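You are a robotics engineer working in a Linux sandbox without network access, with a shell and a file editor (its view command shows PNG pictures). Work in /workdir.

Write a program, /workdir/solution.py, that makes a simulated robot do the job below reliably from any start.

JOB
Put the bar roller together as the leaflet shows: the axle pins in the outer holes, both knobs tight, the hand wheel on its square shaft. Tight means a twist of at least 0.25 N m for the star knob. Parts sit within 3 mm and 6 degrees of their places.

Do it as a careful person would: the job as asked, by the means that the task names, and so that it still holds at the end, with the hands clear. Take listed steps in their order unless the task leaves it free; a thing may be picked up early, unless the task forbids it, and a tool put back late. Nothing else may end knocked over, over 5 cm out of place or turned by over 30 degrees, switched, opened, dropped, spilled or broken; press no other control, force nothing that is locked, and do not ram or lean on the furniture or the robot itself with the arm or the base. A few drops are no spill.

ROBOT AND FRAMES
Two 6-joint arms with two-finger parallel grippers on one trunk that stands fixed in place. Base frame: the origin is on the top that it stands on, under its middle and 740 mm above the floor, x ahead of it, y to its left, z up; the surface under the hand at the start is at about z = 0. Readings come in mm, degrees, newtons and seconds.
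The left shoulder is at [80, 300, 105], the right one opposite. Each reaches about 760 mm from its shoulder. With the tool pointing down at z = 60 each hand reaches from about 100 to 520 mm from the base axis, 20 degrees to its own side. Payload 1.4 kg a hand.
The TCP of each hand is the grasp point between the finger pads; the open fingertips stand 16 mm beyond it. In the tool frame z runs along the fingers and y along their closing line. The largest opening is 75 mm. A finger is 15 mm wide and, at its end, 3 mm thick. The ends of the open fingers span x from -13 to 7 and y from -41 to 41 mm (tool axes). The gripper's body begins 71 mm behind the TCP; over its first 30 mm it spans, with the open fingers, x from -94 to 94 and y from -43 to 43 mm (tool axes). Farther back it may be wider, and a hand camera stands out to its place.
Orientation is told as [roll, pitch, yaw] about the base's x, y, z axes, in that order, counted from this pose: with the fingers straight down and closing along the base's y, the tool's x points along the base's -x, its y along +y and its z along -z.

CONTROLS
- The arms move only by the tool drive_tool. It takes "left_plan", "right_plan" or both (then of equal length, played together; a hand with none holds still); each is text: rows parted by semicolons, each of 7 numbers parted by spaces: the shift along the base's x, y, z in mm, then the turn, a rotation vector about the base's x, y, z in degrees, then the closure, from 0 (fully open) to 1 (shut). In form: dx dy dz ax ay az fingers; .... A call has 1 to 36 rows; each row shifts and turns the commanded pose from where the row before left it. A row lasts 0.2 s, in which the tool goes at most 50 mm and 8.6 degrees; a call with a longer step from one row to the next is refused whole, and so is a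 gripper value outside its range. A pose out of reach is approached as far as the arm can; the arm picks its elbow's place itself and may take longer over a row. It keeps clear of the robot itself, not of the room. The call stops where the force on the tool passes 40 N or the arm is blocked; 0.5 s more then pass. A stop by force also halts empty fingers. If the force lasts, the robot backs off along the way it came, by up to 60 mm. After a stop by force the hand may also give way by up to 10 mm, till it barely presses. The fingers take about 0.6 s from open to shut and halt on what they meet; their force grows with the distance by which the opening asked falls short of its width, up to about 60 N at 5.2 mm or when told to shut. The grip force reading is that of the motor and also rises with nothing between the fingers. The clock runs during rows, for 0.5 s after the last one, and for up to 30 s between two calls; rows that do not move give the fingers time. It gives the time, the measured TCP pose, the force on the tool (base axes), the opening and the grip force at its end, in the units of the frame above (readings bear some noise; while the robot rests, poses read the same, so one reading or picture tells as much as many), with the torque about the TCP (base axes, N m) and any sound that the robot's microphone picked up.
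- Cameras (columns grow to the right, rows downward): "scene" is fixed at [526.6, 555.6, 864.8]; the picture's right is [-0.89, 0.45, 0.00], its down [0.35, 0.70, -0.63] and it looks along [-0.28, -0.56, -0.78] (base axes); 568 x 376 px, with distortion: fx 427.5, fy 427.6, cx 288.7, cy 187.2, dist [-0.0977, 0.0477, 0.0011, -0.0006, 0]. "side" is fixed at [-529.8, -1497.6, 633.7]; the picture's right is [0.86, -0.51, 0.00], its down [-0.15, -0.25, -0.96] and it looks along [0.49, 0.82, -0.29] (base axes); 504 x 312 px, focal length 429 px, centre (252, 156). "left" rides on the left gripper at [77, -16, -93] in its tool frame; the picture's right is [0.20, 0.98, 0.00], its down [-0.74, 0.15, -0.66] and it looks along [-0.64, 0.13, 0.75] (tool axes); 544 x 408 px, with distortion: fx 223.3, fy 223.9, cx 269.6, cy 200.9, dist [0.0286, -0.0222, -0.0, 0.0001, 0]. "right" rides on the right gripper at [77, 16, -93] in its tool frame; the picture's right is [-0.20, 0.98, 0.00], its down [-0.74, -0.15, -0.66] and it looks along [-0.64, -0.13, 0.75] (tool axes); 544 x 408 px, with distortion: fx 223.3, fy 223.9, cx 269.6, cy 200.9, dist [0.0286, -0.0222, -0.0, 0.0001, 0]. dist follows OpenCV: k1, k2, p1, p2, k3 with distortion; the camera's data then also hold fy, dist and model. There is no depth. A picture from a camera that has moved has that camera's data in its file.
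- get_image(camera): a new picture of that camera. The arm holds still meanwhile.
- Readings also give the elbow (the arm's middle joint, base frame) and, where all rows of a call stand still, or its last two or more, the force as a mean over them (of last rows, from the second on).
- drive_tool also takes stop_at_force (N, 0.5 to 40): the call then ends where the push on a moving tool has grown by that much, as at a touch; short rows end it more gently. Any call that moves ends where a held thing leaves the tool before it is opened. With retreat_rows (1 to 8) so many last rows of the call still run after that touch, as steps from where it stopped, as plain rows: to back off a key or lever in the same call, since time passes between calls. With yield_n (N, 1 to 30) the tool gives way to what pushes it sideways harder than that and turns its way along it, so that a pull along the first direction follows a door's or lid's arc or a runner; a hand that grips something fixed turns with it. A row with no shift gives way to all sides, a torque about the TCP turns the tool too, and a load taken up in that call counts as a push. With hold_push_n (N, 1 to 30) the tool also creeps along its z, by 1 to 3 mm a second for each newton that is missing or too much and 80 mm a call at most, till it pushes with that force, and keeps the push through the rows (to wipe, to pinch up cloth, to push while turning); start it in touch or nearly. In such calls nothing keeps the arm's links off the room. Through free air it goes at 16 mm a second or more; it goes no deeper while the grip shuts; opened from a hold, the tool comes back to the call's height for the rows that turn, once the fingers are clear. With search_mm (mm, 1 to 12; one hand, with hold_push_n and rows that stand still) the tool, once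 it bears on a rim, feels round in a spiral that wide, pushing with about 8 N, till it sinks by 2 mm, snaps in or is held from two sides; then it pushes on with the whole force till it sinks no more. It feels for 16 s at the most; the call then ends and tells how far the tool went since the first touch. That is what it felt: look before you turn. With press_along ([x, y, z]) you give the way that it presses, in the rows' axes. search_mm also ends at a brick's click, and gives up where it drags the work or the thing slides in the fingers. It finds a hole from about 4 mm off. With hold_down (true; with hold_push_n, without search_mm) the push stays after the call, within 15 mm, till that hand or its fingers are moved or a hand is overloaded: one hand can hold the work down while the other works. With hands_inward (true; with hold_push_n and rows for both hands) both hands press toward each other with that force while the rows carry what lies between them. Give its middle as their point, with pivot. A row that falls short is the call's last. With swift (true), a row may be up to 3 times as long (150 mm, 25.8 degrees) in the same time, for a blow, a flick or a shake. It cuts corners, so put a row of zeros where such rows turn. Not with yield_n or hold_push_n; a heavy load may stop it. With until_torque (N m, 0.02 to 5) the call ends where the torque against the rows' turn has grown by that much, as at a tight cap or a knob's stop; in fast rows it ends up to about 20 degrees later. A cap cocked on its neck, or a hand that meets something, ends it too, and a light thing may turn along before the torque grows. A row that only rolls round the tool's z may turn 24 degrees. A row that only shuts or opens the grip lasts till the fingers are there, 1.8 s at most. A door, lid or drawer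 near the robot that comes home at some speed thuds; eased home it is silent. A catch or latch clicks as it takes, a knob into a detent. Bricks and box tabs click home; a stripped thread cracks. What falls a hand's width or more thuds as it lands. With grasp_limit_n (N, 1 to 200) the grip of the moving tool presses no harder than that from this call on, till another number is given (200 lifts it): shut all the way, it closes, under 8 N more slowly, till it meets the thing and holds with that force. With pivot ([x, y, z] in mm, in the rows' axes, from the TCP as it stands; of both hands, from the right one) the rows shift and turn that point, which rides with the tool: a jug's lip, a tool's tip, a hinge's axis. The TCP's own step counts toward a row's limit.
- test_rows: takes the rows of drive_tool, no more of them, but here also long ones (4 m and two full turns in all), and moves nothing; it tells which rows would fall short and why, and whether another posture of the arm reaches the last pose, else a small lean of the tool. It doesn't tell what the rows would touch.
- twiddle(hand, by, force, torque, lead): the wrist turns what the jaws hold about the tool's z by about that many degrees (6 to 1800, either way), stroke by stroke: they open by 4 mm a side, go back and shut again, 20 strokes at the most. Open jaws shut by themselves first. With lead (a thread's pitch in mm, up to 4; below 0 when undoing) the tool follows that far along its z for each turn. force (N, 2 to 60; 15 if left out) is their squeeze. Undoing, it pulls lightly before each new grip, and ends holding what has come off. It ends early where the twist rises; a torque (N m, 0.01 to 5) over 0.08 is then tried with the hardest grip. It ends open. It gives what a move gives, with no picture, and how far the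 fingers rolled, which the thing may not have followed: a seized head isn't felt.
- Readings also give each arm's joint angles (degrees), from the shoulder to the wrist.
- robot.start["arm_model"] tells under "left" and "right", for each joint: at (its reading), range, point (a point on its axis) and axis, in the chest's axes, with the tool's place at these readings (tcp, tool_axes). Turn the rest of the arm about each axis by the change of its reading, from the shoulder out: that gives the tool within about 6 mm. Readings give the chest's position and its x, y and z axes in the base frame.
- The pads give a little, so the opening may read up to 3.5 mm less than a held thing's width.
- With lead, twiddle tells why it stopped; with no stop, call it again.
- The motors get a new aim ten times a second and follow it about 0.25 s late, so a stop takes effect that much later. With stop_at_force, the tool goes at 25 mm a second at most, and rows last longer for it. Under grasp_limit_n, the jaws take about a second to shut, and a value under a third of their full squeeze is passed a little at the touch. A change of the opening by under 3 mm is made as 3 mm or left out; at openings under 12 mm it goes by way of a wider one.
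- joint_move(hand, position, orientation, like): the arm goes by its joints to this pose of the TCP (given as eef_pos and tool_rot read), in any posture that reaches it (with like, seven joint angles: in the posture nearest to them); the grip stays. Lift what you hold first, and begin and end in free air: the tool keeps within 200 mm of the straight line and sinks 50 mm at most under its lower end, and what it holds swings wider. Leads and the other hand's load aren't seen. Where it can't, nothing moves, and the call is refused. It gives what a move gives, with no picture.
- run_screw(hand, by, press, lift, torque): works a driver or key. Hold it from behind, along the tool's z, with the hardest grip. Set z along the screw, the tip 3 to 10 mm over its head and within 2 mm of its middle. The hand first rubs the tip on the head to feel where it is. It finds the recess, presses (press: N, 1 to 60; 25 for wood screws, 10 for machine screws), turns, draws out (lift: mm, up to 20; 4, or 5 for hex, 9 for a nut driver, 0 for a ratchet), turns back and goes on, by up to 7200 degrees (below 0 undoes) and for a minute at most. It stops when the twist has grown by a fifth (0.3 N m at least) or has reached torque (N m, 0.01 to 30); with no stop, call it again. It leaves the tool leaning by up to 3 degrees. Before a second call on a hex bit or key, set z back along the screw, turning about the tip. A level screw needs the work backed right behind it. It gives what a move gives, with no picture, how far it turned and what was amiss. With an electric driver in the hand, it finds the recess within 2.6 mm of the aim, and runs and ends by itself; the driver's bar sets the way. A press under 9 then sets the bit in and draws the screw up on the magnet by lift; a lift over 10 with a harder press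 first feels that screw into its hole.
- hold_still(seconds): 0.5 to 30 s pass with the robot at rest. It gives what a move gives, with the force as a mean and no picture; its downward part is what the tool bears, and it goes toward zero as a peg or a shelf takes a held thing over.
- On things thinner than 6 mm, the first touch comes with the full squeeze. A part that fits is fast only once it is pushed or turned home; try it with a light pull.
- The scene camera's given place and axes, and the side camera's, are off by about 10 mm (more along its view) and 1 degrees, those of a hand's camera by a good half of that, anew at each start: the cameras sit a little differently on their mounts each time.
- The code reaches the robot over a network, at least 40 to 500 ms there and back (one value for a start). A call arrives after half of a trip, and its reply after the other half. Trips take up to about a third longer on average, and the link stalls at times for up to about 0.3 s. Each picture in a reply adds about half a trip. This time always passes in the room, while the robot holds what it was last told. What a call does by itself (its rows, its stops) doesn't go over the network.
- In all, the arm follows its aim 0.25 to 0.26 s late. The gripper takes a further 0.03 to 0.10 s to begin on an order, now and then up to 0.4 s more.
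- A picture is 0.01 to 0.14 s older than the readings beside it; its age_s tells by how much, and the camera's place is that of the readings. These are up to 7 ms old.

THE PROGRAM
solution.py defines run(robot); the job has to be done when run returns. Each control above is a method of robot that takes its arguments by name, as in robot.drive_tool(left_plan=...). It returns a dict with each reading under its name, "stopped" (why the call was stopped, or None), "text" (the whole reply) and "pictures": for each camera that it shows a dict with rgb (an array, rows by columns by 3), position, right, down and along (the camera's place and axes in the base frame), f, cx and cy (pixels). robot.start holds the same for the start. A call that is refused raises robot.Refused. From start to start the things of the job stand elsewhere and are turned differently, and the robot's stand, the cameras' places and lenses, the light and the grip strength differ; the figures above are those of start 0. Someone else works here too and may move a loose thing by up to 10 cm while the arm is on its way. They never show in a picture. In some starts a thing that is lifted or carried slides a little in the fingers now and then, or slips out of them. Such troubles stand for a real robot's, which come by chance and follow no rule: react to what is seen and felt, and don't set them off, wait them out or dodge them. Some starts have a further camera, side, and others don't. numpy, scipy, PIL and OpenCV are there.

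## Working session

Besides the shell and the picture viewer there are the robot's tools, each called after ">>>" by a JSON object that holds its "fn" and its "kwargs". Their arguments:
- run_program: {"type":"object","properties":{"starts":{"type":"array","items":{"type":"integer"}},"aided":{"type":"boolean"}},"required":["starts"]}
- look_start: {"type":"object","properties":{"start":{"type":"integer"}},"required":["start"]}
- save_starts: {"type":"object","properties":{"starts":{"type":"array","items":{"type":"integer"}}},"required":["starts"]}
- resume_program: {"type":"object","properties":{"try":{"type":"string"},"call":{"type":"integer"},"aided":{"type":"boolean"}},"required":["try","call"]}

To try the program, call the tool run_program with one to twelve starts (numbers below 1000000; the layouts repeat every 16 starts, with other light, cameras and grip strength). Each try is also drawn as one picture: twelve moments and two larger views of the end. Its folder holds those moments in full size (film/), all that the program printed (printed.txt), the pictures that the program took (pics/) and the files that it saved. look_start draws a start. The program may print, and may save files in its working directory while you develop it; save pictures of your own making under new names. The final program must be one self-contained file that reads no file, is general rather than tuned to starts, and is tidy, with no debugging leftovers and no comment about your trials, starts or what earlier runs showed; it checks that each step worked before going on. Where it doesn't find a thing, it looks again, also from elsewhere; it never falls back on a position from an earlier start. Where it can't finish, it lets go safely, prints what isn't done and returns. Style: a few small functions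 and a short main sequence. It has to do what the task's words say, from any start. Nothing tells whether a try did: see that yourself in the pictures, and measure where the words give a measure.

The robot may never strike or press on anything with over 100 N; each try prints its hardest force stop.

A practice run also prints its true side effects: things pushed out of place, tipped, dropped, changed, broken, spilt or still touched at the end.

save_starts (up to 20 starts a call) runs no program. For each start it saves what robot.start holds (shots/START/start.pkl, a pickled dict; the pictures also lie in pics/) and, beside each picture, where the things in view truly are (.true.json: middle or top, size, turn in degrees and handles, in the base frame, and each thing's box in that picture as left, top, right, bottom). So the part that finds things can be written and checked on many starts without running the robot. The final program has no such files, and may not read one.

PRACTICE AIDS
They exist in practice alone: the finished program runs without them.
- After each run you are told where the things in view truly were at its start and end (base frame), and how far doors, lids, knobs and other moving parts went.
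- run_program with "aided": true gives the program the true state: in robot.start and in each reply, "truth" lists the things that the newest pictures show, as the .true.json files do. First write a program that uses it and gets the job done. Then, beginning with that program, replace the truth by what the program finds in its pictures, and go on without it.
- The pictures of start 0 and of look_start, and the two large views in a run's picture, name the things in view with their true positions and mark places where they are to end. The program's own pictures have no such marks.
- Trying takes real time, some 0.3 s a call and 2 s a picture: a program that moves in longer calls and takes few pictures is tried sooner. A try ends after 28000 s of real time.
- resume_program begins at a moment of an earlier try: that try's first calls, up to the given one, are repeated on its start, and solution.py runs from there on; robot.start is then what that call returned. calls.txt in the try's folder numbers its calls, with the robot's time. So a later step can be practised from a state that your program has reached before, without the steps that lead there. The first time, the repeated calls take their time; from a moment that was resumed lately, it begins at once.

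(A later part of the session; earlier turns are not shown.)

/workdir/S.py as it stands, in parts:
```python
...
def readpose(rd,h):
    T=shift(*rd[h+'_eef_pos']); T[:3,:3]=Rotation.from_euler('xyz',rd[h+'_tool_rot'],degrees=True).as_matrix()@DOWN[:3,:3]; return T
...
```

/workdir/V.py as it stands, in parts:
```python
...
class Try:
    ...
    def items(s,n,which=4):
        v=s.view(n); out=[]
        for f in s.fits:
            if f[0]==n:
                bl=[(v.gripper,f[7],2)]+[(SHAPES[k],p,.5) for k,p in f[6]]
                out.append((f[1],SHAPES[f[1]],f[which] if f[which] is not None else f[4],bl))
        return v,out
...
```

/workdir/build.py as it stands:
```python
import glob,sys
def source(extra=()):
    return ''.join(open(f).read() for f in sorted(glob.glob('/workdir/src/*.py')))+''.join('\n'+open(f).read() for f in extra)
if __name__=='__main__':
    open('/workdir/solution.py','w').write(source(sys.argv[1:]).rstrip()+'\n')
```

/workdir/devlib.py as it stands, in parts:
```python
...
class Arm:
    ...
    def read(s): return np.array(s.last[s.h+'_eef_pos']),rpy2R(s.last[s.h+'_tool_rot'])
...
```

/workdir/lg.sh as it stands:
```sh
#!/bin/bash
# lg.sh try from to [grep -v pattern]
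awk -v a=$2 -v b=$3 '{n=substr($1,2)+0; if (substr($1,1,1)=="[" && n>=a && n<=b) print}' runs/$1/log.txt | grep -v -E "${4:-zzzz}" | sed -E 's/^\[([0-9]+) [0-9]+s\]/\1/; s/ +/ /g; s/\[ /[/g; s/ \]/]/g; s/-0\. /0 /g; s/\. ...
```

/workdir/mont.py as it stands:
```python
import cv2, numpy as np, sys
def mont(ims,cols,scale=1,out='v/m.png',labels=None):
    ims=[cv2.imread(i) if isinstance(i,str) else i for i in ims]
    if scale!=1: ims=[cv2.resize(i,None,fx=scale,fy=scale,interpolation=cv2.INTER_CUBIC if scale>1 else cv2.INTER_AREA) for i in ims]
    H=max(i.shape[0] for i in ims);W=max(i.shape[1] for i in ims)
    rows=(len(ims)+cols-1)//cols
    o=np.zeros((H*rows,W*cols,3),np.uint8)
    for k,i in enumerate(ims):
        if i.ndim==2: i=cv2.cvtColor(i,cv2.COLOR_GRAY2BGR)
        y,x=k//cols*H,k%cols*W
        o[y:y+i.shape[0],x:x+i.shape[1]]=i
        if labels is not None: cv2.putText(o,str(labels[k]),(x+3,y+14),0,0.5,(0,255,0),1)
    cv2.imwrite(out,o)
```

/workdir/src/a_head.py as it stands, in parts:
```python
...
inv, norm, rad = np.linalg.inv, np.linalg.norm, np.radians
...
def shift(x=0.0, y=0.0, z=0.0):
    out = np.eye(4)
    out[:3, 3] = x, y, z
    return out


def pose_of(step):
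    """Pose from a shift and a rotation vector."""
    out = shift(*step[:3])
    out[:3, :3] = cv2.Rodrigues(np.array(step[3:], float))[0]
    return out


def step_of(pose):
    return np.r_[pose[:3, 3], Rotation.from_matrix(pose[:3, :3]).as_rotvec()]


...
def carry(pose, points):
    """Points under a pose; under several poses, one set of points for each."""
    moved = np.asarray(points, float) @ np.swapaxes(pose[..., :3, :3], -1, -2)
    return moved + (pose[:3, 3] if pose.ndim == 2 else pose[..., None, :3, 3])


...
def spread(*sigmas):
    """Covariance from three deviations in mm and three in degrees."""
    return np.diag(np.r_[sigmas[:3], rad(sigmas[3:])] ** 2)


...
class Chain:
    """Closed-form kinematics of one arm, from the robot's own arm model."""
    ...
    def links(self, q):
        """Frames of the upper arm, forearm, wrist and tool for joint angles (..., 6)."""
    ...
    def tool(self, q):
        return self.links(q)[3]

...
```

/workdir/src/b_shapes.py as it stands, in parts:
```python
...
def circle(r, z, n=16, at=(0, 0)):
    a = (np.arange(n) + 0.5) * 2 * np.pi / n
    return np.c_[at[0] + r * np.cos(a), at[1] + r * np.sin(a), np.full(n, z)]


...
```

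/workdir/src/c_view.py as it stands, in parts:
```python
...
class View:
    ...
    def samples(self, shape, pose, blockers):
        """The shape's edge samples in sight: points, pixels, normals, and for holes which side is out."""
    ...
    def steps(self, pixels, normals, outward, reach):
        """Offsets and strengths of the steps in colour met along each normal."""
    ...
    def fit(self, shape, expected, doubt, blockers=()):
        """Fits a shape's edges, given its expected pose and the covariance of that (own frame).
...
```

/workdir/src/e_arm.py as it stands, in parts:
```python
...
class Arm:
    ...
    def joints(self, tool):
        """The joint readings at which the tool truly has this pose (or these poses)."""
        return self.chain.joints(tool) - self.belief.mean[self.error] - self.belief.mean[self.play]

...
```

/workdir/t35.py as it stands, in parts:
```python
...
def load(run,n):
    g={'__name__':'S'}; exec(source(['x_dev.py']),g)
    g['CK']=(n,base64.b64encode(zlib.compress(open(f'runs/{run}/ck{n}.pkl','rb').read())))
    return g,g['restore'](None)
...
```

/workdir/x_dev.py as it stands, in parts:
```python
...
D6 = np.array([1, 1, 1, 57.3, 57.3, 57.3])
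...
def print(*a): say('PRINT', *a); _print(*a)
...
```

```bash
cd /workdir; ./lg.sh 027_start31 178 195 "grip" | cut -c1-150 | tail -22; cat V.py | head -30; SC=2 python3 V.py 027_start31 240,243,245,247
```

```text
178 idle roller ok 0.61/0.8/120 H[3.1 0.5 19 3.7 9.6 45.1] B[-0.2 65.7 28.6 0 0 -15.] TRUE 316 -114 z28 t0 y-159
181 idle roller ok 0.62/0.4/135 B[-0.2 65.9 28.3 0 -0.1 -15.] TRUE 316 -114 z28 t0 y-159
182 glide [-0.1 -0.2 -2.] [0 0.1 0.] F [-0.2, 0.3, -2.3] 
183 idle roller ok 0.70/0.8/146 B[-0.3 65.8 28.6 0 -0.1 -15.] TRUE 316 -114 z28 t0 y-159
184 travel right [0 -30 110 80 90 0.] [222 -295.7 194.8]
185 STEP idle roller (0, -66)
191 plan idle roller left 1.0 tilt 10 RELAY [210 -20 0 0 0 -45.]
192 travel left [13.4 30 80.6 58.3 89.7 0.8] [445.2 212.8 61.4]
193 idle roller NO 0.00/0.3/165 [449.8 209.2 0 0 0 0.] TRUE 451 132 z0 t0 y103
194 idle roller NO 0.00/0.3/173 [449.8 209.2 0 0 0 0.] TRUE 451 132 z0 t0 y103
194 PRINT the idle roller is not where it should be
194 STEP TROUBLE
195 travel left [0 -30 110 80 90 0.] [218.9 302.5 195.]
from S import *
import sys,os,json,glob as _g
class Try:
    def __init__(s,d):
        s.d=d if d.startswith('runs') else 'runs/'+d
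        s.views,s.fits,s.calls=pickle.load(open(s.d+'/log.pkl','rb'))
        pics=sorted((f for f in _g.glob(s.d+'/pics/*.json') if not f.endswith('true.json')),key=lambda f:int(os.path.basename(f).split('_')[0]))
        J=[(f,json.load(open(f))) for f in pics]; s.file={}; k=len(J)-1
        for n in sorted(s.views,reverse=True):
            p,h=s.views[n][:2]
            while k>=0 and not (h in J[k][0] and np.allclose(J[k][1]['position'],p['position'],atol=.06)): k-=1
            s.file[n]=J[k][0][:-5]+'.png'; k-=1
    def view(s,n):
        p,h,op,tone=s.views[n]; v=View({**p,'rgb':cv2.imread(s.file[n])[:,:,::-1]}); v.gripper=gripper_shape(round(op)); v.hand=h; v.opening=op; return v
    def items(s,n,which=4):
        v=s.view(n); out=[]
        for f in s.fits:
            if f[0]==n:
                bl=[(v.gripper,f[7],2)]+[(SHAPES[k],p,.5) for k,p in f[6]]
                out.append((f[1],SHAPES[f[1]],f[which] if f[which] is not None else f[4],bl))
        return v,out
    def show(s,n,kinds=None,which=4,box=None,scale=2,gam=1,marks=True):
        v,it=s.items(n,which); it=[i[1:] for i in it if kinds is None or i[0] in kinds]
        im=show(v,it if marks else [],scale,crop=False,gam=gam)
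        if box: im=im[box[1]*scale:box[3]*scale,box[0]*scale:box[2]*scale]
        return im
if __name__=='__main__':
    T=Try(sys.argv[1]); ns=[int(a) for a in sys.argv[2].split(',')]; box=eval(os.environ.get('BOX','None')); sc=int(os.environ.get('SC',1 if len(ns)>2 and not box else 2))
    mont([T.show(n,box=box,scale=sc,which=int(os.environ.get('W',4)),gam=float(os.environ.get('G',1)),marks=not os.environ.get('RAW')) for n in ns],int(os.environ.get('C',min(3,len(ns)))),labels=ns)
```

View /workdir/v/m.png

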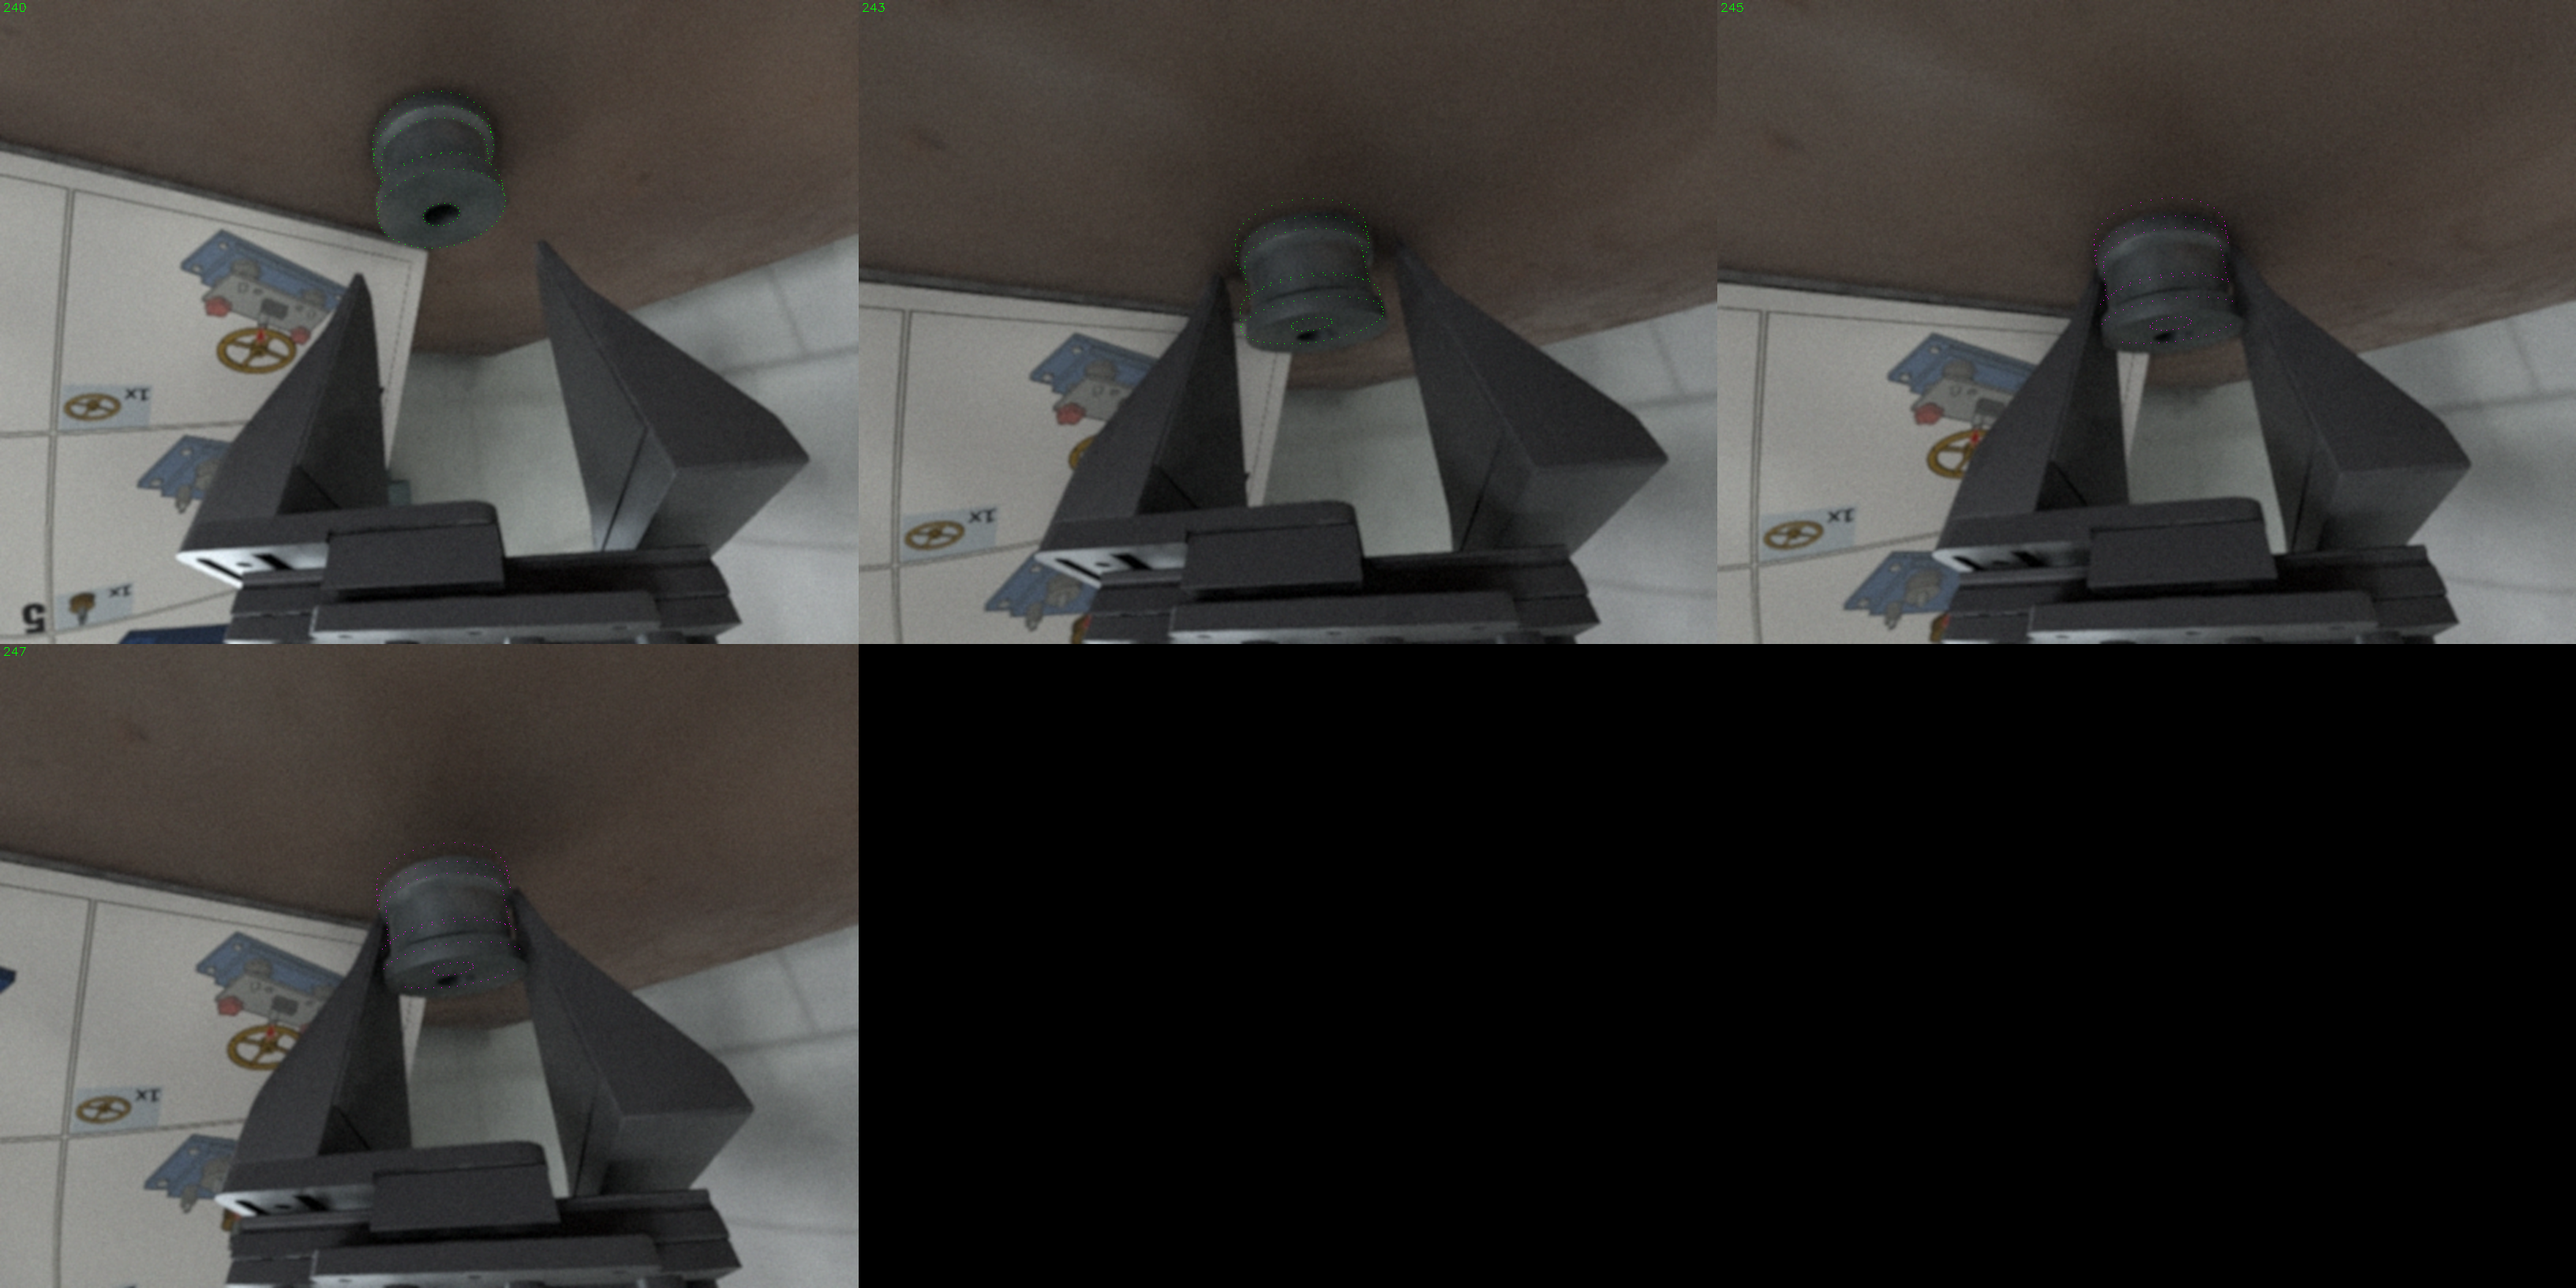

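```bash
cd /workdir; cat > t36.py <<'E'
from V import *
T=Try('027_start31')
for n in (240,241,243,245,247):
    v,it=T.items(n,2); k,sh,p,bl=[i for i in it if i[0]=='idle roller'][-1]
    f=v.fit(sh,p,spread(5,5,5,2,2,1),bl); d=step_of(inv(p)@f.pose)*D6
    print(n,d,f.support,f.surprise, np.sqrt(np.diag(inv(f.information+1e-3*np.eye(6))))*D6)
import t35
for c in (194,248):
  g,b=t35.load('027_start31',c)
  for a in b.arms: print(np.degrees(b.belief.mean[a.error]),np.degrees(np.sqrt(np.diag(b.belief.cov)[a.error])),np.degrees(a.chain.bend),np.degrees([a.chain.low,a.chain.high]).round().tolist())
E
python3 t36.py; grep -h "travel" runs/02[37]*/log.txt | python3 -c "
import sys,re,numpy as np
Q=np.array([[float(x) for x in re.search(r'\[([^\]]*)\] \[[^\]]*\]$',l.strip())[1].split()] for l in sys.stdin]); Q=Q[np.abs(Q[:,2]-110)>.01]
print(len(Q),np.histogram(Q[:,2],range(0,170,10))[0])"
```

```text
240 [-0.95  1.52  4.69  0.44 -0.19  0.  ] 0.4785340691762803 1.0327942273229882 [   0.29    0.28    0.3     0.46    0.45 1799.65]
241 [-0.06 -0.16 -0.01  0.2   0.04  0.  ] 0.40406889475381447 0.10866107360103638 [   0.31    0.3     0.33    0.52    0.49 1801.99]
243 [ 0.72  2.12  3.31  0.29 -0.09 -0.  ] 0.36947520671827333 0.8128062629241529 [   0.34    0.29    0.16    0.35    0.33 1793.71]
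245 [ 1.25  1.45  3.54  0.2  -0.33  0.  ] 0.3620103430492081 0.8278672681746546 [   0.41    0.29    0.21    0.39    0.39 1802.  ]
247 [ 1.34  1.56  3.24  0.06 -0.42  0.  ] 0.40649376873430604 0.7959417483657557 [   0.36    0.27    0.19    0.36    0.39 1799.11]
[-0.3 -0.1  0.5  0.7  0.  -2.5] [0.1 0.2 0.2 0.1 0.1 0.2] -13.764698532315949 [[-148.0, -88.0, 2.0, -88.0, 2.0, -118.0], [173.0, 118.0, 175.0, 88.0, 178.0, 118.0]]
[-0.2  0.1  0.3 -0.  -1.5  2.2] [0.1 0.1 0.1 0.1 0.1 0.1] -13.763987881433504 [[-148.0, -88.0, 2.0, -88.0, 2.0, -118.0], [173.0, 118.0, 175.0, 88.0, 178.0, 118.0]]
[-0.3 -0.2  0.5  0.7  0.  -2.6] [0.1 0.2 0.2 0.1 0.1 0.2] -13.764698532315949 [[-148.0, -88.0, 2.0, -88.0, 2.0, -118.0], [173.0, 118.0, 175.0, 88.0, 178.0, 118.0]]
[-0.1  0.   0.3 -0.  -1.6  2.1] [0.1 0.1 0.1 0.1 0.1 0.1] -13.763987881433504 [[-148.0, -88.0, 2.0, -88.0, 2.0, -118.0], [173.0, 118.0, 175.0, 88.0, 178.0, 118.0]]
366 [ 0  1  2 12 16 38 27 48 46 49 53 28 24 15  7  0]
```

```bash
cd /workdir; cat > t37.py <<'E'
from V import *
import glob
R=[]
for d in sorted(glob.glob('runs/02[37]_start*')):
    if not os.path.exists(d+'/log.pkl') or d.endswith('023_start8'): continue
    T=Try(d); C={c[0]:c for c in T.calls}
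    trav=[int(l[1:].split()[0]) for l in open(d+'/log.txt') if ' travel ' in l and '-30.  110.' not in l and '-30. 110.' not in l]
    for n in trav:
        n+=1
        if n not in T.views: continue
        v,it=T.items(n,2); r=C[n-1][3]; q=r[v.hand+'_joint angles']
        it=[i for i in it if i[0] in('idle roller','knob','wheel','cover','drive roller','block')]
        if len(it)!=1 or r[v.hand+'_finger_force']>5: continue
        k,sh,p,bl=it[0]
        f=v.fit(sh,p,spread(5,5,4,1,1,4),bl)
        if not f or f.support<.45: continue
        e=step_of(inv(p)@f.pose)*D6; tool=np.array(r[v.hand+'_eef_pos']); rr=np.hypot(tool[0]-60,abs(tool[1])-300 if (tool[1]>0)==(v.hand=='left') else abs(tool[1])+300)
        R.append((rr,q[1],q[3],e[2],k,d[5:],v.hand))
R.sort()
for r in R: print('%.0f q2 %.0f q3 %.0f dz %.1f'%r[:4],*r[4:])
pickle.dump(R,open('v/dz.pkl','wb'))
E
python3 t37.py > v/dz.txt; wc -l v/dz.txt; python3 -c "
import pickle,numpy as np
R=pickle.load(open('v/dz.pkl','rb')); A=np.array([r[:4] for r in R])
for lo in range(50,650,50):
    m=(A[:,0]>=lo)&(A[:,0]<lo+50)
    if m.any(): print(lo,m.sum(),A[m,3].mean().round(1),A[m,3].std().round(1),np.abs(A[m,3]).max().round(1))"; tail -22 v/dz.txt
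```

```text
53 v/dz.txt
50 1 0.5 0.0 0.5
100 3 -0.3 0.5 1.0
150 10 0.4 1.0 2.1
200 7 0.2 0.6 1.1
250 7 0.3 0.6 1.2
300 5 0.3 0.9 1.7
350 7 3.2 2.5 6.1
400 5 3.2 1.9 5.4
450 7 4.8 1.8 8.8
500 1 3.0 0.0 3.0
312 q2 12 q3 107 dz 1.7 knob 023_start10 left
333 q2 12 q3 105 dz 0.9 idle roller 023_start11 left
358 q2 18 q3 87 dz 6.1 block 023_start9 right
361 q2 19 q3 96 dz 2.2 idle roller 027_start28 right
363 q2 19 q3 87 dz 5.5 block 023_start9 right
374 q2 19 q3 95 dz 0.4 idle roller 023_start2 left
391 q2 26 q3 86 dz -0.9 idle roller 023_start9 right
391 q2 28 q3 83 dz 4.3 idle roller 027_start30 right
393 q2 26 q3 76 dz 4.8 block 023_start9 right
415 q2 32 q3 67 dz 1.8 block 023_start1 right
417 q2 34 q3 65 dz 4.6 block 027_start31 right
423 q2 36 q3 60 dz 4.0 block 023_start4 right
424 q2 36 q3 71 dz 0.3 idle roller 027_start31 right
425 q2 31 q3 69 dz 5.4 block 027_start20 right
460 q2 22 q3 86 dz 2.8 block 023_start1 right
462 q2 38 q3 58 dz 3.9 block 027_start31 right
464 q2 28 q3 78 dz 4.4 block 023_start4 right
466 q2 28 q3 78 dz 5.2 block 027_start20 right
469 q2 31 q3 70 dz 8.8 block 023_start4 right
493 q2 47 q3 44 dz 4.2 block 023_start3 right
494 q2 53 q3 32 dz 4.2 block 027_start24 right
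542 q2 55 q3 28 dz 3.0 block 027_start24 right
```

```bash
cd /workdir; cat > t38.py <<'E'
from V import *
import glob
from scipy.optimize import least_squares
NAMES={'wheel':'hand wheel','cover':'cover plate','knob':'star knob','pin':'axle pin'}
CEN={'wheel':(0,0,12.2),'cover':(27,0,14.7),'knob':(0,0,11),'pin':(0,0,34),'idle roller':(0,0,15),'drive roller':(0,0,50.5)}
s0=pickle.load(open('shots/0/start.pkl','rb')); CH={h:Chain(s0,h) for h in('left','right')}
D=[]
for d in sorted(glob.glob('runs/02[37]_start*')):
    if not os.path.exists(d+'/log.pkl') or d.endswith('023_start8'): continue
    V_,F,C=pickle.load(open(d+'/log.pkl','rb')); C={c[0]:c[3] for c in C}; seen=set()
    for n,kind,e,fp,after,r,_,lens in F:
        if r!=1 or kind not in CEN or n not in C or n<41 or (n,kind) in seen: continue
        hand=V_[n][1]; c=carry(fp,CEN[kind])
        if norm(c)>175: continue
        told=shift(*V_[n][0]['position']); told[:3,:3]=Rotation.from_matrix(np.array([V_[n][0][k] for k in('right','down','along')]).T).as_matrix()
        m=n
        while hand+'_eef_pos' not in C[m]: m-=1
        if C[m][hand+'_finger_force']<5: continue
        T=readpose(C[m],hand); p=carry(T@inv(lens),c)
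        X_=[x for x in C[n].get('truth') or [] if x['name']==NAMES.get(kind,kind)]
        if not X_: continue
        x=min(X_,key=lambda x:norm(p-x['centre']))
        if norm(p-x['centre'])>25 or norm(carry(inv(lens),c))>45: continue
        seen.add((n,kind)); D.append((d[5:],hand,kind,CH[hand].joints(T),carry(inv(lens),c),np.array(x['centre'],float),n))
pickle.dump(D,open('v/flex.pkl','wb')); print(len(D))
E
python3 t38.py; cat > t39.py <<'E'
from S import *
from scipy.optimize import least_squares
D=pickle.load(open('v/flex.pkl','rb'))
s0=pickle.load(open('shots/0/start.pkl','rb')); CH={h:Chain(s0,h) for h in('left','right')}
def levers(ch,q):
    up,fo,wr,to=ch.links(q); az=np.c_[np.cos(ch.sign*q[:,0]),np.sin(ch.sign*q[:,0])]; r=lambda p:((p[:,:2]-up[:,:2,3])*az).sum(1)
    e,w,h=r(fo[:,:3,3]),r(carry(fo,[(0,0,ch.fore)])[:,0]),r(carry(to,[(0,0,-90)])[:,0]); z=0*e
    return np.c_[z,(0.3*e+0.4*w+0.3*h)/300,(0.5*w+0.5*h-e)/300,(h-w)/100,z,z]
for key in sorted({d[:2] for d in D}):
    d=[x for x in D if x[:2]==key]; ch=CH[key[1]]; q=np.array([x[3] for x in d]); c=np.array([x[4] for x in d]); t=np.array([x[5] for x in d]); L=levers(ch,q)
    w=1/np.sqrt(np.array([(norm(q-a,axis=1)<rad(10)).sum() for a in q])); 
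    if (w**2).sum()<6: continue
    def res(x,flex):
        T=ch.tool(q+rad(x[:6]+flex*x[9:]*L)); return ((T[:,:3,:3]@c[...,None])[...,0]+T[:,:3,3]+x[6:9]-t)
    out=[]
    for flex in (0,1):
        r=least_squares(lambda x:np.r_[(res(x,flex)*w[:,None]).ravel(),x[:6]/1.5,x[6:9]/5,x[9:]/1.],np.zeros(15),loss='soft_l1')
        e=res(r.x,flex); out.append('%s %s %s'%(np.sqrt((e**2*w[:,None]**2).sum(0)/(w**2).sum()).round(1),r.x[[1,2,3,6,7,8]].round(1),r.x[10:13].round(2) if flex else ''))
    print(*key,len(d),'%.0f'%(w**2).sum(),*out,L[:,1].min().round(2),L[:,1].max().round(2))
E
python3 t39.py
```

```text
1604
023_start0 left 41 11 [0.7 0.7 0.5] [ 0.6 -0.2  1.3  5.4  1.3  0.2]  [0.7 0.7 0.4] [ 0.1 -0.   1.1  5.2  1.2 -0. ] [0.28 0.04 0.27] 0.17 1.27
023_start0 right 83 18 [0.7 0.8 1.5] [-0.1  0.5 -0.1  1.3  0.6  0.4]  [0.7 0.8 1.4] [0.2 0.7 0.1 1.3 0.5 0.4] [-0.17 -0.43  0.03] 0.2 1.31
023_start1 right 99 28 [0.9 0.7 1.1] [ 0.1 -0.2  1.9  6.3 -3.4 -2.8]  [0.9 0.8 1.1] [-0.6  0.   1.5  6.4 -3.4 -2.6] [ 0.52  0.29 -0.22] 0.09 1.26
023_start10 left 36 16 [0.7 0.9 0.7] [ 0.2 -0.5 -0.  -2.2 -4.  -1.1]  [0.7 0.9 0.6] [-0.7 -0.2 -0.3 -2.4 -4.1 -2.2] [ 0.56 -0.01  0.14] 0.22 1.29
023_start10 right 76 17 [0.7 1.2 1.4] [ 0.1  0.2  3.8 15.9 -5.6 -3.4]  [0.6 1.2 1.3] [-0.5  0.5  3.7 16.  -5.4 -3.8] [ 0.43 -0.08  0.07] 0.21 1.33
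023_start11 left 41 9 [0.8 0.7 0.7] [ 1.1 -0.8  3.4 11.2  5.1 -2.9]  [0.8 0.7 0.6] [-0.1 -0.6  2.8  9.7  5.2 -4. ] [0.7  0.17 0.37] 0.29 1.26
023_start11 right 67 18 [0.7 0.7 1.5] [ 0.2 -0.1 -1.9 -9.5  0.6  0.8]  [0.7 0.7 1.4] [ 0.1  0.2 -1.8 -9.5  0.6  0.6] [ 0.03 -0.48 -0.09] 0.34 1.25
023_start2 left 69 16 [0.7 0.6 1.2] [ 0.5 -0.2  4.2 16.6 -1.7 -3.3]  [0.7 0.7 0.8] [-1.2  0.   3.6 16.5 -1.7 -4.9] [1.06 0.48 0.35] 0.2 1.26
023_start2 right 35 11 [0.7 0.8 1.6] [-0.7  0.3 -0.  -0.3 -4.3 -3.8]  [0.7 0.7 1.6] [-0.1 -0.1  0.1 -0.4 -4.5 -2.7] [-0.26  0.29  0.18] 0.76 1.31
023_start3 right 96 26 [0.6 0.8 1. ] [ 0.1 -0.3 -1.2 -7.2  0.2 -0.4]  [0.6 0.8 1. ] [ 0.   0.2 -1.2 -7.2  0.2 -0.6] [ 0.03 -0.62  0.15] 0.16 1.32
023_start4 right 94 24 [0.8 0.7 1.5] [ 0.7 -0.4 -0.  -2.7  3.2 -0.7]  [0.8 0.6 1.4] [-0.6  0.6 -0.6 -2.4  3.7 -0.8] [ 0.73 -0.39  0.54] 0.16 1.32
023_start7 left 61 14 [0.6 0.5 1.5] [ 0.5 -0.5  0.1 -2.4 -1.3 -0.6]  [0.5 0.5 1.4] [-0.9  0.3 -0.4 -2.4 -1.3 -1.8] [ 0.87 -0.16  0.45] 0.43 1.12
023_start7 right 37 14 [0.7 0.8 1.3] [ 0.2 -0.   1.   4.2 -1.4 -1.1]  [0.6 0.8 1.2] [ 0.6 -0.3  1.   4.3 -1.5 -0.5] [-0.29  0.24  0.53] 0.19 1.18
023_start9 right 112 36 [0.6 0.9 1.9] [ 0.7 -0.3  2.3  7.   7.7 -0.1]  [0.6 0.8 1.9] [-0.5  0.5  2.   7.1  7.8 -1.1] [ 0.78 -0.47  0.07] 0.13 1.3
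027_start20 right 121 28 [0.8 0.9 2. ] [ 0.7 -0.5  0.2 -1.7  3.  -0.3]  [0.7 0.8 1.9] [-1.5  0.6 -0.6 -1.5  3.1 -1.7] [ 1.24 -0.02  0.48] 0.17 1.26
027_start22 left 34 10 [0.5 0.8 0.7] [ 0.6  0.1 -0.3  0.   1.6  2.2]  [0.5 0.8 0.4] [-0.6  0.3 -0.6 -0.3  1.5  1.1] [ 0.78  0.28 -0.05] 0.24 1.22
027_start22 right 69 19 [1.  0.8 2.2] [-0.2  0.6  3.1 13.8 -2.1 -1.8]  [0.9 0.8 2. ] [ 1.1  0.1  3.7 13.8 -2.2 -1.4] [-0.74 -0.24  0.39] 0.27 1.32
027_start24 right 123 40 [1.  0.8 2.2] [ 0.7 -0.8  2.6  6.7 -4.2 -2.3]  [0.8 0.8 2.1] [-0.7 -0.1  2.1  6.8 -4.1 -3. ] [ 0.96 -0.21  0.36] 0.14 1.3
027_start28 left 36 10 [0.5 0.5 0.9] [ 0.6 -0.2 -0.1 -1.5 -1.5 -0.1]  [0.5 0.5 0.8] [-0.4  0.1 -0.5 -1.5 -1.  -0.8] [ 0.62  0.06 -0.22] 0.25 1.23
027_start28 right 70 20 [0.7 0.8 2.3] [ 0.   0.2  2.8 11.1 -1.5 -3.3]  [0.8 0.8 2.1] [ 1.1 -0.1  3.2 11.1 -1.6 -3. ] [-0.8  -0.17 -0.06] 0.08 1.26
027_start30 right 109 23 [0.8 0.7 1.5] [-0.  -0.1 -0.5 -3.2  2.6 -0.6]  [0.8 0.7 1.5] [-0.5  0.1 -0.7 -3.2  2.6 -0.8] [ 0.33 -0.01  0.1 ] 0.13 1.3
027_start31 right 34 9 [0.8 0.4 0.6] [ 1.4 -0.9  0.9 -0.1 -4.5  1.4]  [0.7 0.4 0.6] [ 0.2 -0.4  0.6  0.3 -4.6 -0.1] [ 0.64 -0.13 -0.33] 0.53 1.15
```

```bash
cd /workdir; cat > t40.py <<'E'
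exec(open('t39.py').read().split('for key in')[0])
keys=sorted({d[:2] for d in D}); kinds=sorted({d[2] for d in D}); G=[]
for key in keys:
    d=[x for x in D if x[:2]==key]; ch=CH[key[1]]; q=np.array([x[3] for x in d]); c=np.array([x[4] for x in d]); t=np.array([x[5] for x in d]); L=levers(ch,q)
    w=1/np.sqrt(np.array([(norm(q-a,axis=1)<rad(10)).sum() for a in q]))
    if (w**2).sum()>=6: G.append((ch,q,c,t,L,w,np.array([kinds.index(x[2]) for x in d]),key))
def fitall(flexmask,tilt=0):
    def parts(x):
        fl=np.r_[0,x[:3]*flexmask,0,0]; kz=x[3:9]; out=[]
        for k,(ch,q,c,t,L,w,ki,_) in enumerate(G):
            y=x[9+11*k:20+11*k]; T=pose_of(np.r_[0,0,0,rad(y[9:11])*tilt,0])@ch.tool(q+rad(y[:6]+fl*L)); out.append((T[:,:3,:3]@c[...,None])[...,0]+T[:,:3,3]+y[6:9]+np.outer(kz[ki],Z)-t)
        return out
    def res(x):
        Y=x[9:].reshape(-1,11)
        return np.r_[np.concatenate([(e*g[5][:,None]).ravel()/.6 for e,g in zip(parts(x),G)]),(Y/np.r_[[1.5]*6,8,8,2,.3,.3]).ravel(),x[:3]/2,x[3:9]/3]
    r=least_squares(res,np.zeros(9+11*len(G)),loss='soft_l1',max_nfev=12); E=np.concatenate(parts(r.x)); W=np.concatenate([g[5] for g in G])**2
    print(flexmask,tilt,'cost %.0f'%r.cost,np.sqrt((E**2*W[:,None]).sum(0)/W.sum()).round(2),'flex',r.x[:3].round(2),'kz',dict(zip(kinds,r.x[3:9].round(1))),'zero mean/sd',r.x[9:].reshape(-1,11).mean(0).round(1),r.x[9:].reshape(-1,11).std(0).round(1),flush=True)
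fitall(np.zeros(3)); fitall(np.array([1,0,0])); fitall(np.ones(3)); fitall(np.ones(3),1)
E
time python3 t40.py | sed 's/np.float64//g'
```

```text
[0. 0. 0.] 0 cost 1184 [0.79 0.97 1.35] flex [0. 0. 0.] kz {'cover': (-1.1), 'drive roller': (-1.8), 'idle roller': (-2.0), 'knob': (-0.5), 'pin': (-1.7), 'wheel': (1.0)} zero mean/sd [ 0.1  0.4 -0.3  1.3  0.1  0.3  3.2 -0.5 -0.2  0.   0. ] [0.4 0.4 0.4 1.8 1.6 2.4 8.1 3.7 1.2 0.  0. ]
[1 0 0] 0 cost 2044 [1.65 2.24 1.38] flex [ 0.45  0.   -0.  ] kz {'cover': (-0.4), 'drive roller': (-1.2), 'idle roller': (-1.2), 'knob': (0.3), 'pin': (-0.9), 'wheel': (1.7)} zero mean/sd [-0.1 -0.3  0.2  0.3  0.3 -0.   0.6  0.1 -0.1  0.  -0. ] [0.5 0.4 0.5 0.8 0.8 1.5 1.9 1.5 0.3 0.  0. ]
[1. 1. 1.] 0 cost 2420 [2.01 2.61 1.4 ] flex [0.4  0.27 0.06] kz {'cover': (-0.1), 'drive roller': (-1.0), 'idle roller': (-1.0), 'knob': (0.5), 'pin': (-0.6), 'wheel': (1.8)} zero mean/sd [-0.2 -0.2  0.1  0.2  0.3 -0.   0.4  0.1 -0.   0.   0. ] [0.5 0.3 0.4 0.7 0.7 1.  1.1 1.  0.2 0.  0. ]
[1. 1. 1.] 1 cost 828 [0.78 1.02 0.63] flex [0.45 0.41 0.17] kz {'cover': (-2.5), 'drive roller': (-3.2), 'idle roller': (-3.1), 'knob': (-1.7), 'pin': (-2.6), 'wheel': (-1.3)} zero mean/sd [-0.  -0.  -0.2  0.6  0.1  0.1  3.  -0.4 -0.6 -0.  -0.6] [0.4 0.5 0.5 1.6 1.4 2.3 6.4 3.1 1.  0.2 0.5]
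real	0m32.738s
user	0m43.429s
sys	0m0.192s
```

```bash
cd /workdir; sed -i "s/,loss='soft_l1',max_nfev=12)/,method='lm')/; s/^fitall.*/fitall(np.zeros(3)); fitall(np.ones(3)); fitall(np.zeros(3),1); r=fitall(np.ones(3),1)\nfor g,y in zip(G,r.x[9:].reshape(-1,11)): print(*g[7],y)/; s/,flush=True)$/,flush=True); return r/" t40.py; time python3 t40.py | sed 's/np.float64//g'
```

```text
[0. 0. 0.] 0 cost 1734 [0.76 0.79 1.29] flex [0. 0. 0.] kz {'cover': (-0.9), 'drive roller': (-1.8), 'idle roller': (-2.0), 'knob': (-0.4), 'pin': (-1.9), 'wheel': (1.5)} zero mean/sd [ 0.1  0.4 -0.3  1.2  0.3  0.3  3.1 -0.4 -0.1  0.   0. ] [0.4 0.4 0.4 1.7 1.5 2.4 7.2 3.4 1.5 0.  0. ]
[1. 1. 1.] 0 cost 1649 [0.74 0.79 1.24] flex [0.5  0.11 0.26] kz {'cover': (-1.4), 'drive roller': (-2.4), 'idle roller': (-2.5), 'knob': (-0.7), 'pin': (-2.3), 'wheel': (1.1)} zero mean/sd [ 0.1 -0.4  0.   0.8  0.3  0.2  3.  -0.4 -0.2  0.   0. ] [0.4 0.4 0.4 1.7 1.5 2.4 7.2 3.4 1.5 0.  0. ]
[0. 0. 0.] 1 cost 1015 [0.72 0.75 0.66] flex [0. 0. 0.] kz {'cover': (-2.5), 'drive roller': (-3.0), 'idle roller': (-3.1), 'knob': (-1.9), 'pin': (-2.7), 'wheel': (-1.4)} zero mean/sd [ 0.1  0.6 -0.2  1.   0.2  0.2  3.8 -0.5 -0.3 -0.  -0.6] [0.3 0.4 0.3 1.7 1.4 2.3 7.3 3.4 1.4 0.2 0.3]
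[1. 1. 1.] 1 cost 961 [0.71 0.74 0.61] flex [0.41 0.34 0.17] kz {'cover': (-2.7), 'drive roller': (-3.3), 'idle roller': (-3.3), 'knob': (-1.9), 'pin': (-2.9), 'wheel': (-1.4)} zero mean/sd [ 0.1 -0.1 -0.1  0.7  0.2  0.2  3.7 -0.5 -0.3 -0.  -0.6] [0.4 0.3 0.3 1.7 1.4 2.3 7.3 3.4 1.5 0.2 0.3]
023_start0 left [ 0.23 -0.18 -0.4   1.4   0.86 -0.78  5.2   0.65  1.3   0.09  0.01]
023_start0 right [ 0.2  -0.56  0.57 -0.29  1.15  0.49  1.93  1.1   0.73 -0.15 -0.44]
023_start1 right [-0.49 -0.28 -0.05  1.51 -2.05  0.19  6.77 -3.5  -1.11 -0.03 -0.49]
023_start10 left [ 0.47 -0.2  -0.63 -0.17  2.46  0.05 -2.27 -4.57  0.79 -0.2  -0.29]
023_start10 right [ 0.21 -0.14  0.18  3.75 -0.45  2.8  17.45 -5.3  -2.49 -0.09 -0.59]
023_start11 left [-0.4   0.43 -0.84  3.09 -1.85 -1.36 10.84  5.2  -0.96 -0.02 -0.15]
023_start11 right [ 0.18 -0.22  0.01 -2.23  0.92  1.24 -8.72  0.74  1.11 -0.12 -0.54]
023_start2 left [-0.19 -0.18 -0.13  3.92  0.24 -2.44 17.15 -1.72 -2.38  0.11 -0.35]
023_start2 right [ 0.34 -0.3   0.01 -0.07  0.16  5.18  0.85 -5.08 -2.81 -0.25 -0.74]
023_start3 right [-0.26 -0.6  -0.11 -1.58 -0.79 -0.86 -6.9   0.09  1.38 -0.09 -0.14]
023_start4 right [ 0.65  0.27  0.09 -0.91  2.36  0.12 -1.33  2.83  0.07  0.04 -1.11]
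023_start7 left [ 0.09  0.19 -0.16 -0.64  0.52  0.26 -1.79 -1.03 -0.29  0.1  -0.88]
023_start7 right [ 0.26 -0.33  0.08  0.73  0.85  1.69  4.77 -1.15 -0.33 -0.12 -0.38]
023_start9 right [ 0.58  0.64 -0.05  1.66  2.52 -6.17  8.02  7.96  1.44  0.19 -1.05]
027_start20 right [ 0.43  0.22  0.01 -0.64  2.1   0.2  -0.79  2.83 -0.41 -0.03 -1.07]
027_start22 left [-0.05 -0.41  0.14 -0.52 -0.81  0.96 -0.33  1.71  1.75  0.36 -0.15]
027_start22 right [-0.23  0.09  0.37  2.99 -1.41 -2.7  14.91 -1.93 -1.01 -0.12 -0.91]
027_start24 right [-0.29  0.55 -0.57  1.95 -1.15  4.14  7.59 -4.41 -1.79 -0.04 -1.05]
027_start28 left [ 0.19 -0.24 -0.03 -0.74  0.07 -0.37 -1.76 -0.5   1.15  0.22 -0.21]
027_start28 right [-0.06  0.03  0.17  2.63 -0.47 -0.12 12.26 -1.7  -3.55 -0.42 -0.83]
027_start30 right [ 0.17 -0.3  -0.1  -0.8   1.26 -0.76 -2.93  2.48  0.36 -0.17 -0.49]
027_start31 right [-0.76  0.19 -0.7   0.46 -2.4   2.62  0.21 -5.22  0.17 -0.19 -0.28]
real	0m17.966s
user	0m18.349s
sys	0m0.152s
```

```bash
cd /workdir; cat > t41.py <<'E'
from V import *
T=Try('027_start31'); ims=[]
for n in (240,243,247):
    v,it=T.items(n,2); k,sh,p,bl=[i for i in it if i[0]=='idle roller'][-1]
    f=v.fit(sh,p,spread(5,5,5,2,2,1),bl)
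    pts,pix,nor,out=v.samples(sh,f.pose,bl); off,st=v.steps(pix,nor,out,3); w=np.minimum((st*np.exp(-.5*(off/.6)**2)).max(1),1)
    c=pix.mean(0).astype(int); S_=7; im=cv2.resize(v.rgb[c[1]-55:c[1]+55,c[0]-55:c[0]+55,::-1],None,fx=S_,fy=S_,interpolation=cv2.INTER_CUBIC); im=np.uint8(np.clip((im-25.)*3,0,255))
    for u,a in zip(pix,w): cv2.circle(im,tuple(np.int32((u-c+55+.5)*S_)),2,(0,int(255*a),int(255*(1-a))),-1)
    ims.append(im)
mont(ims,3)
E
python3 t41.py
```

```text
(no output)
```

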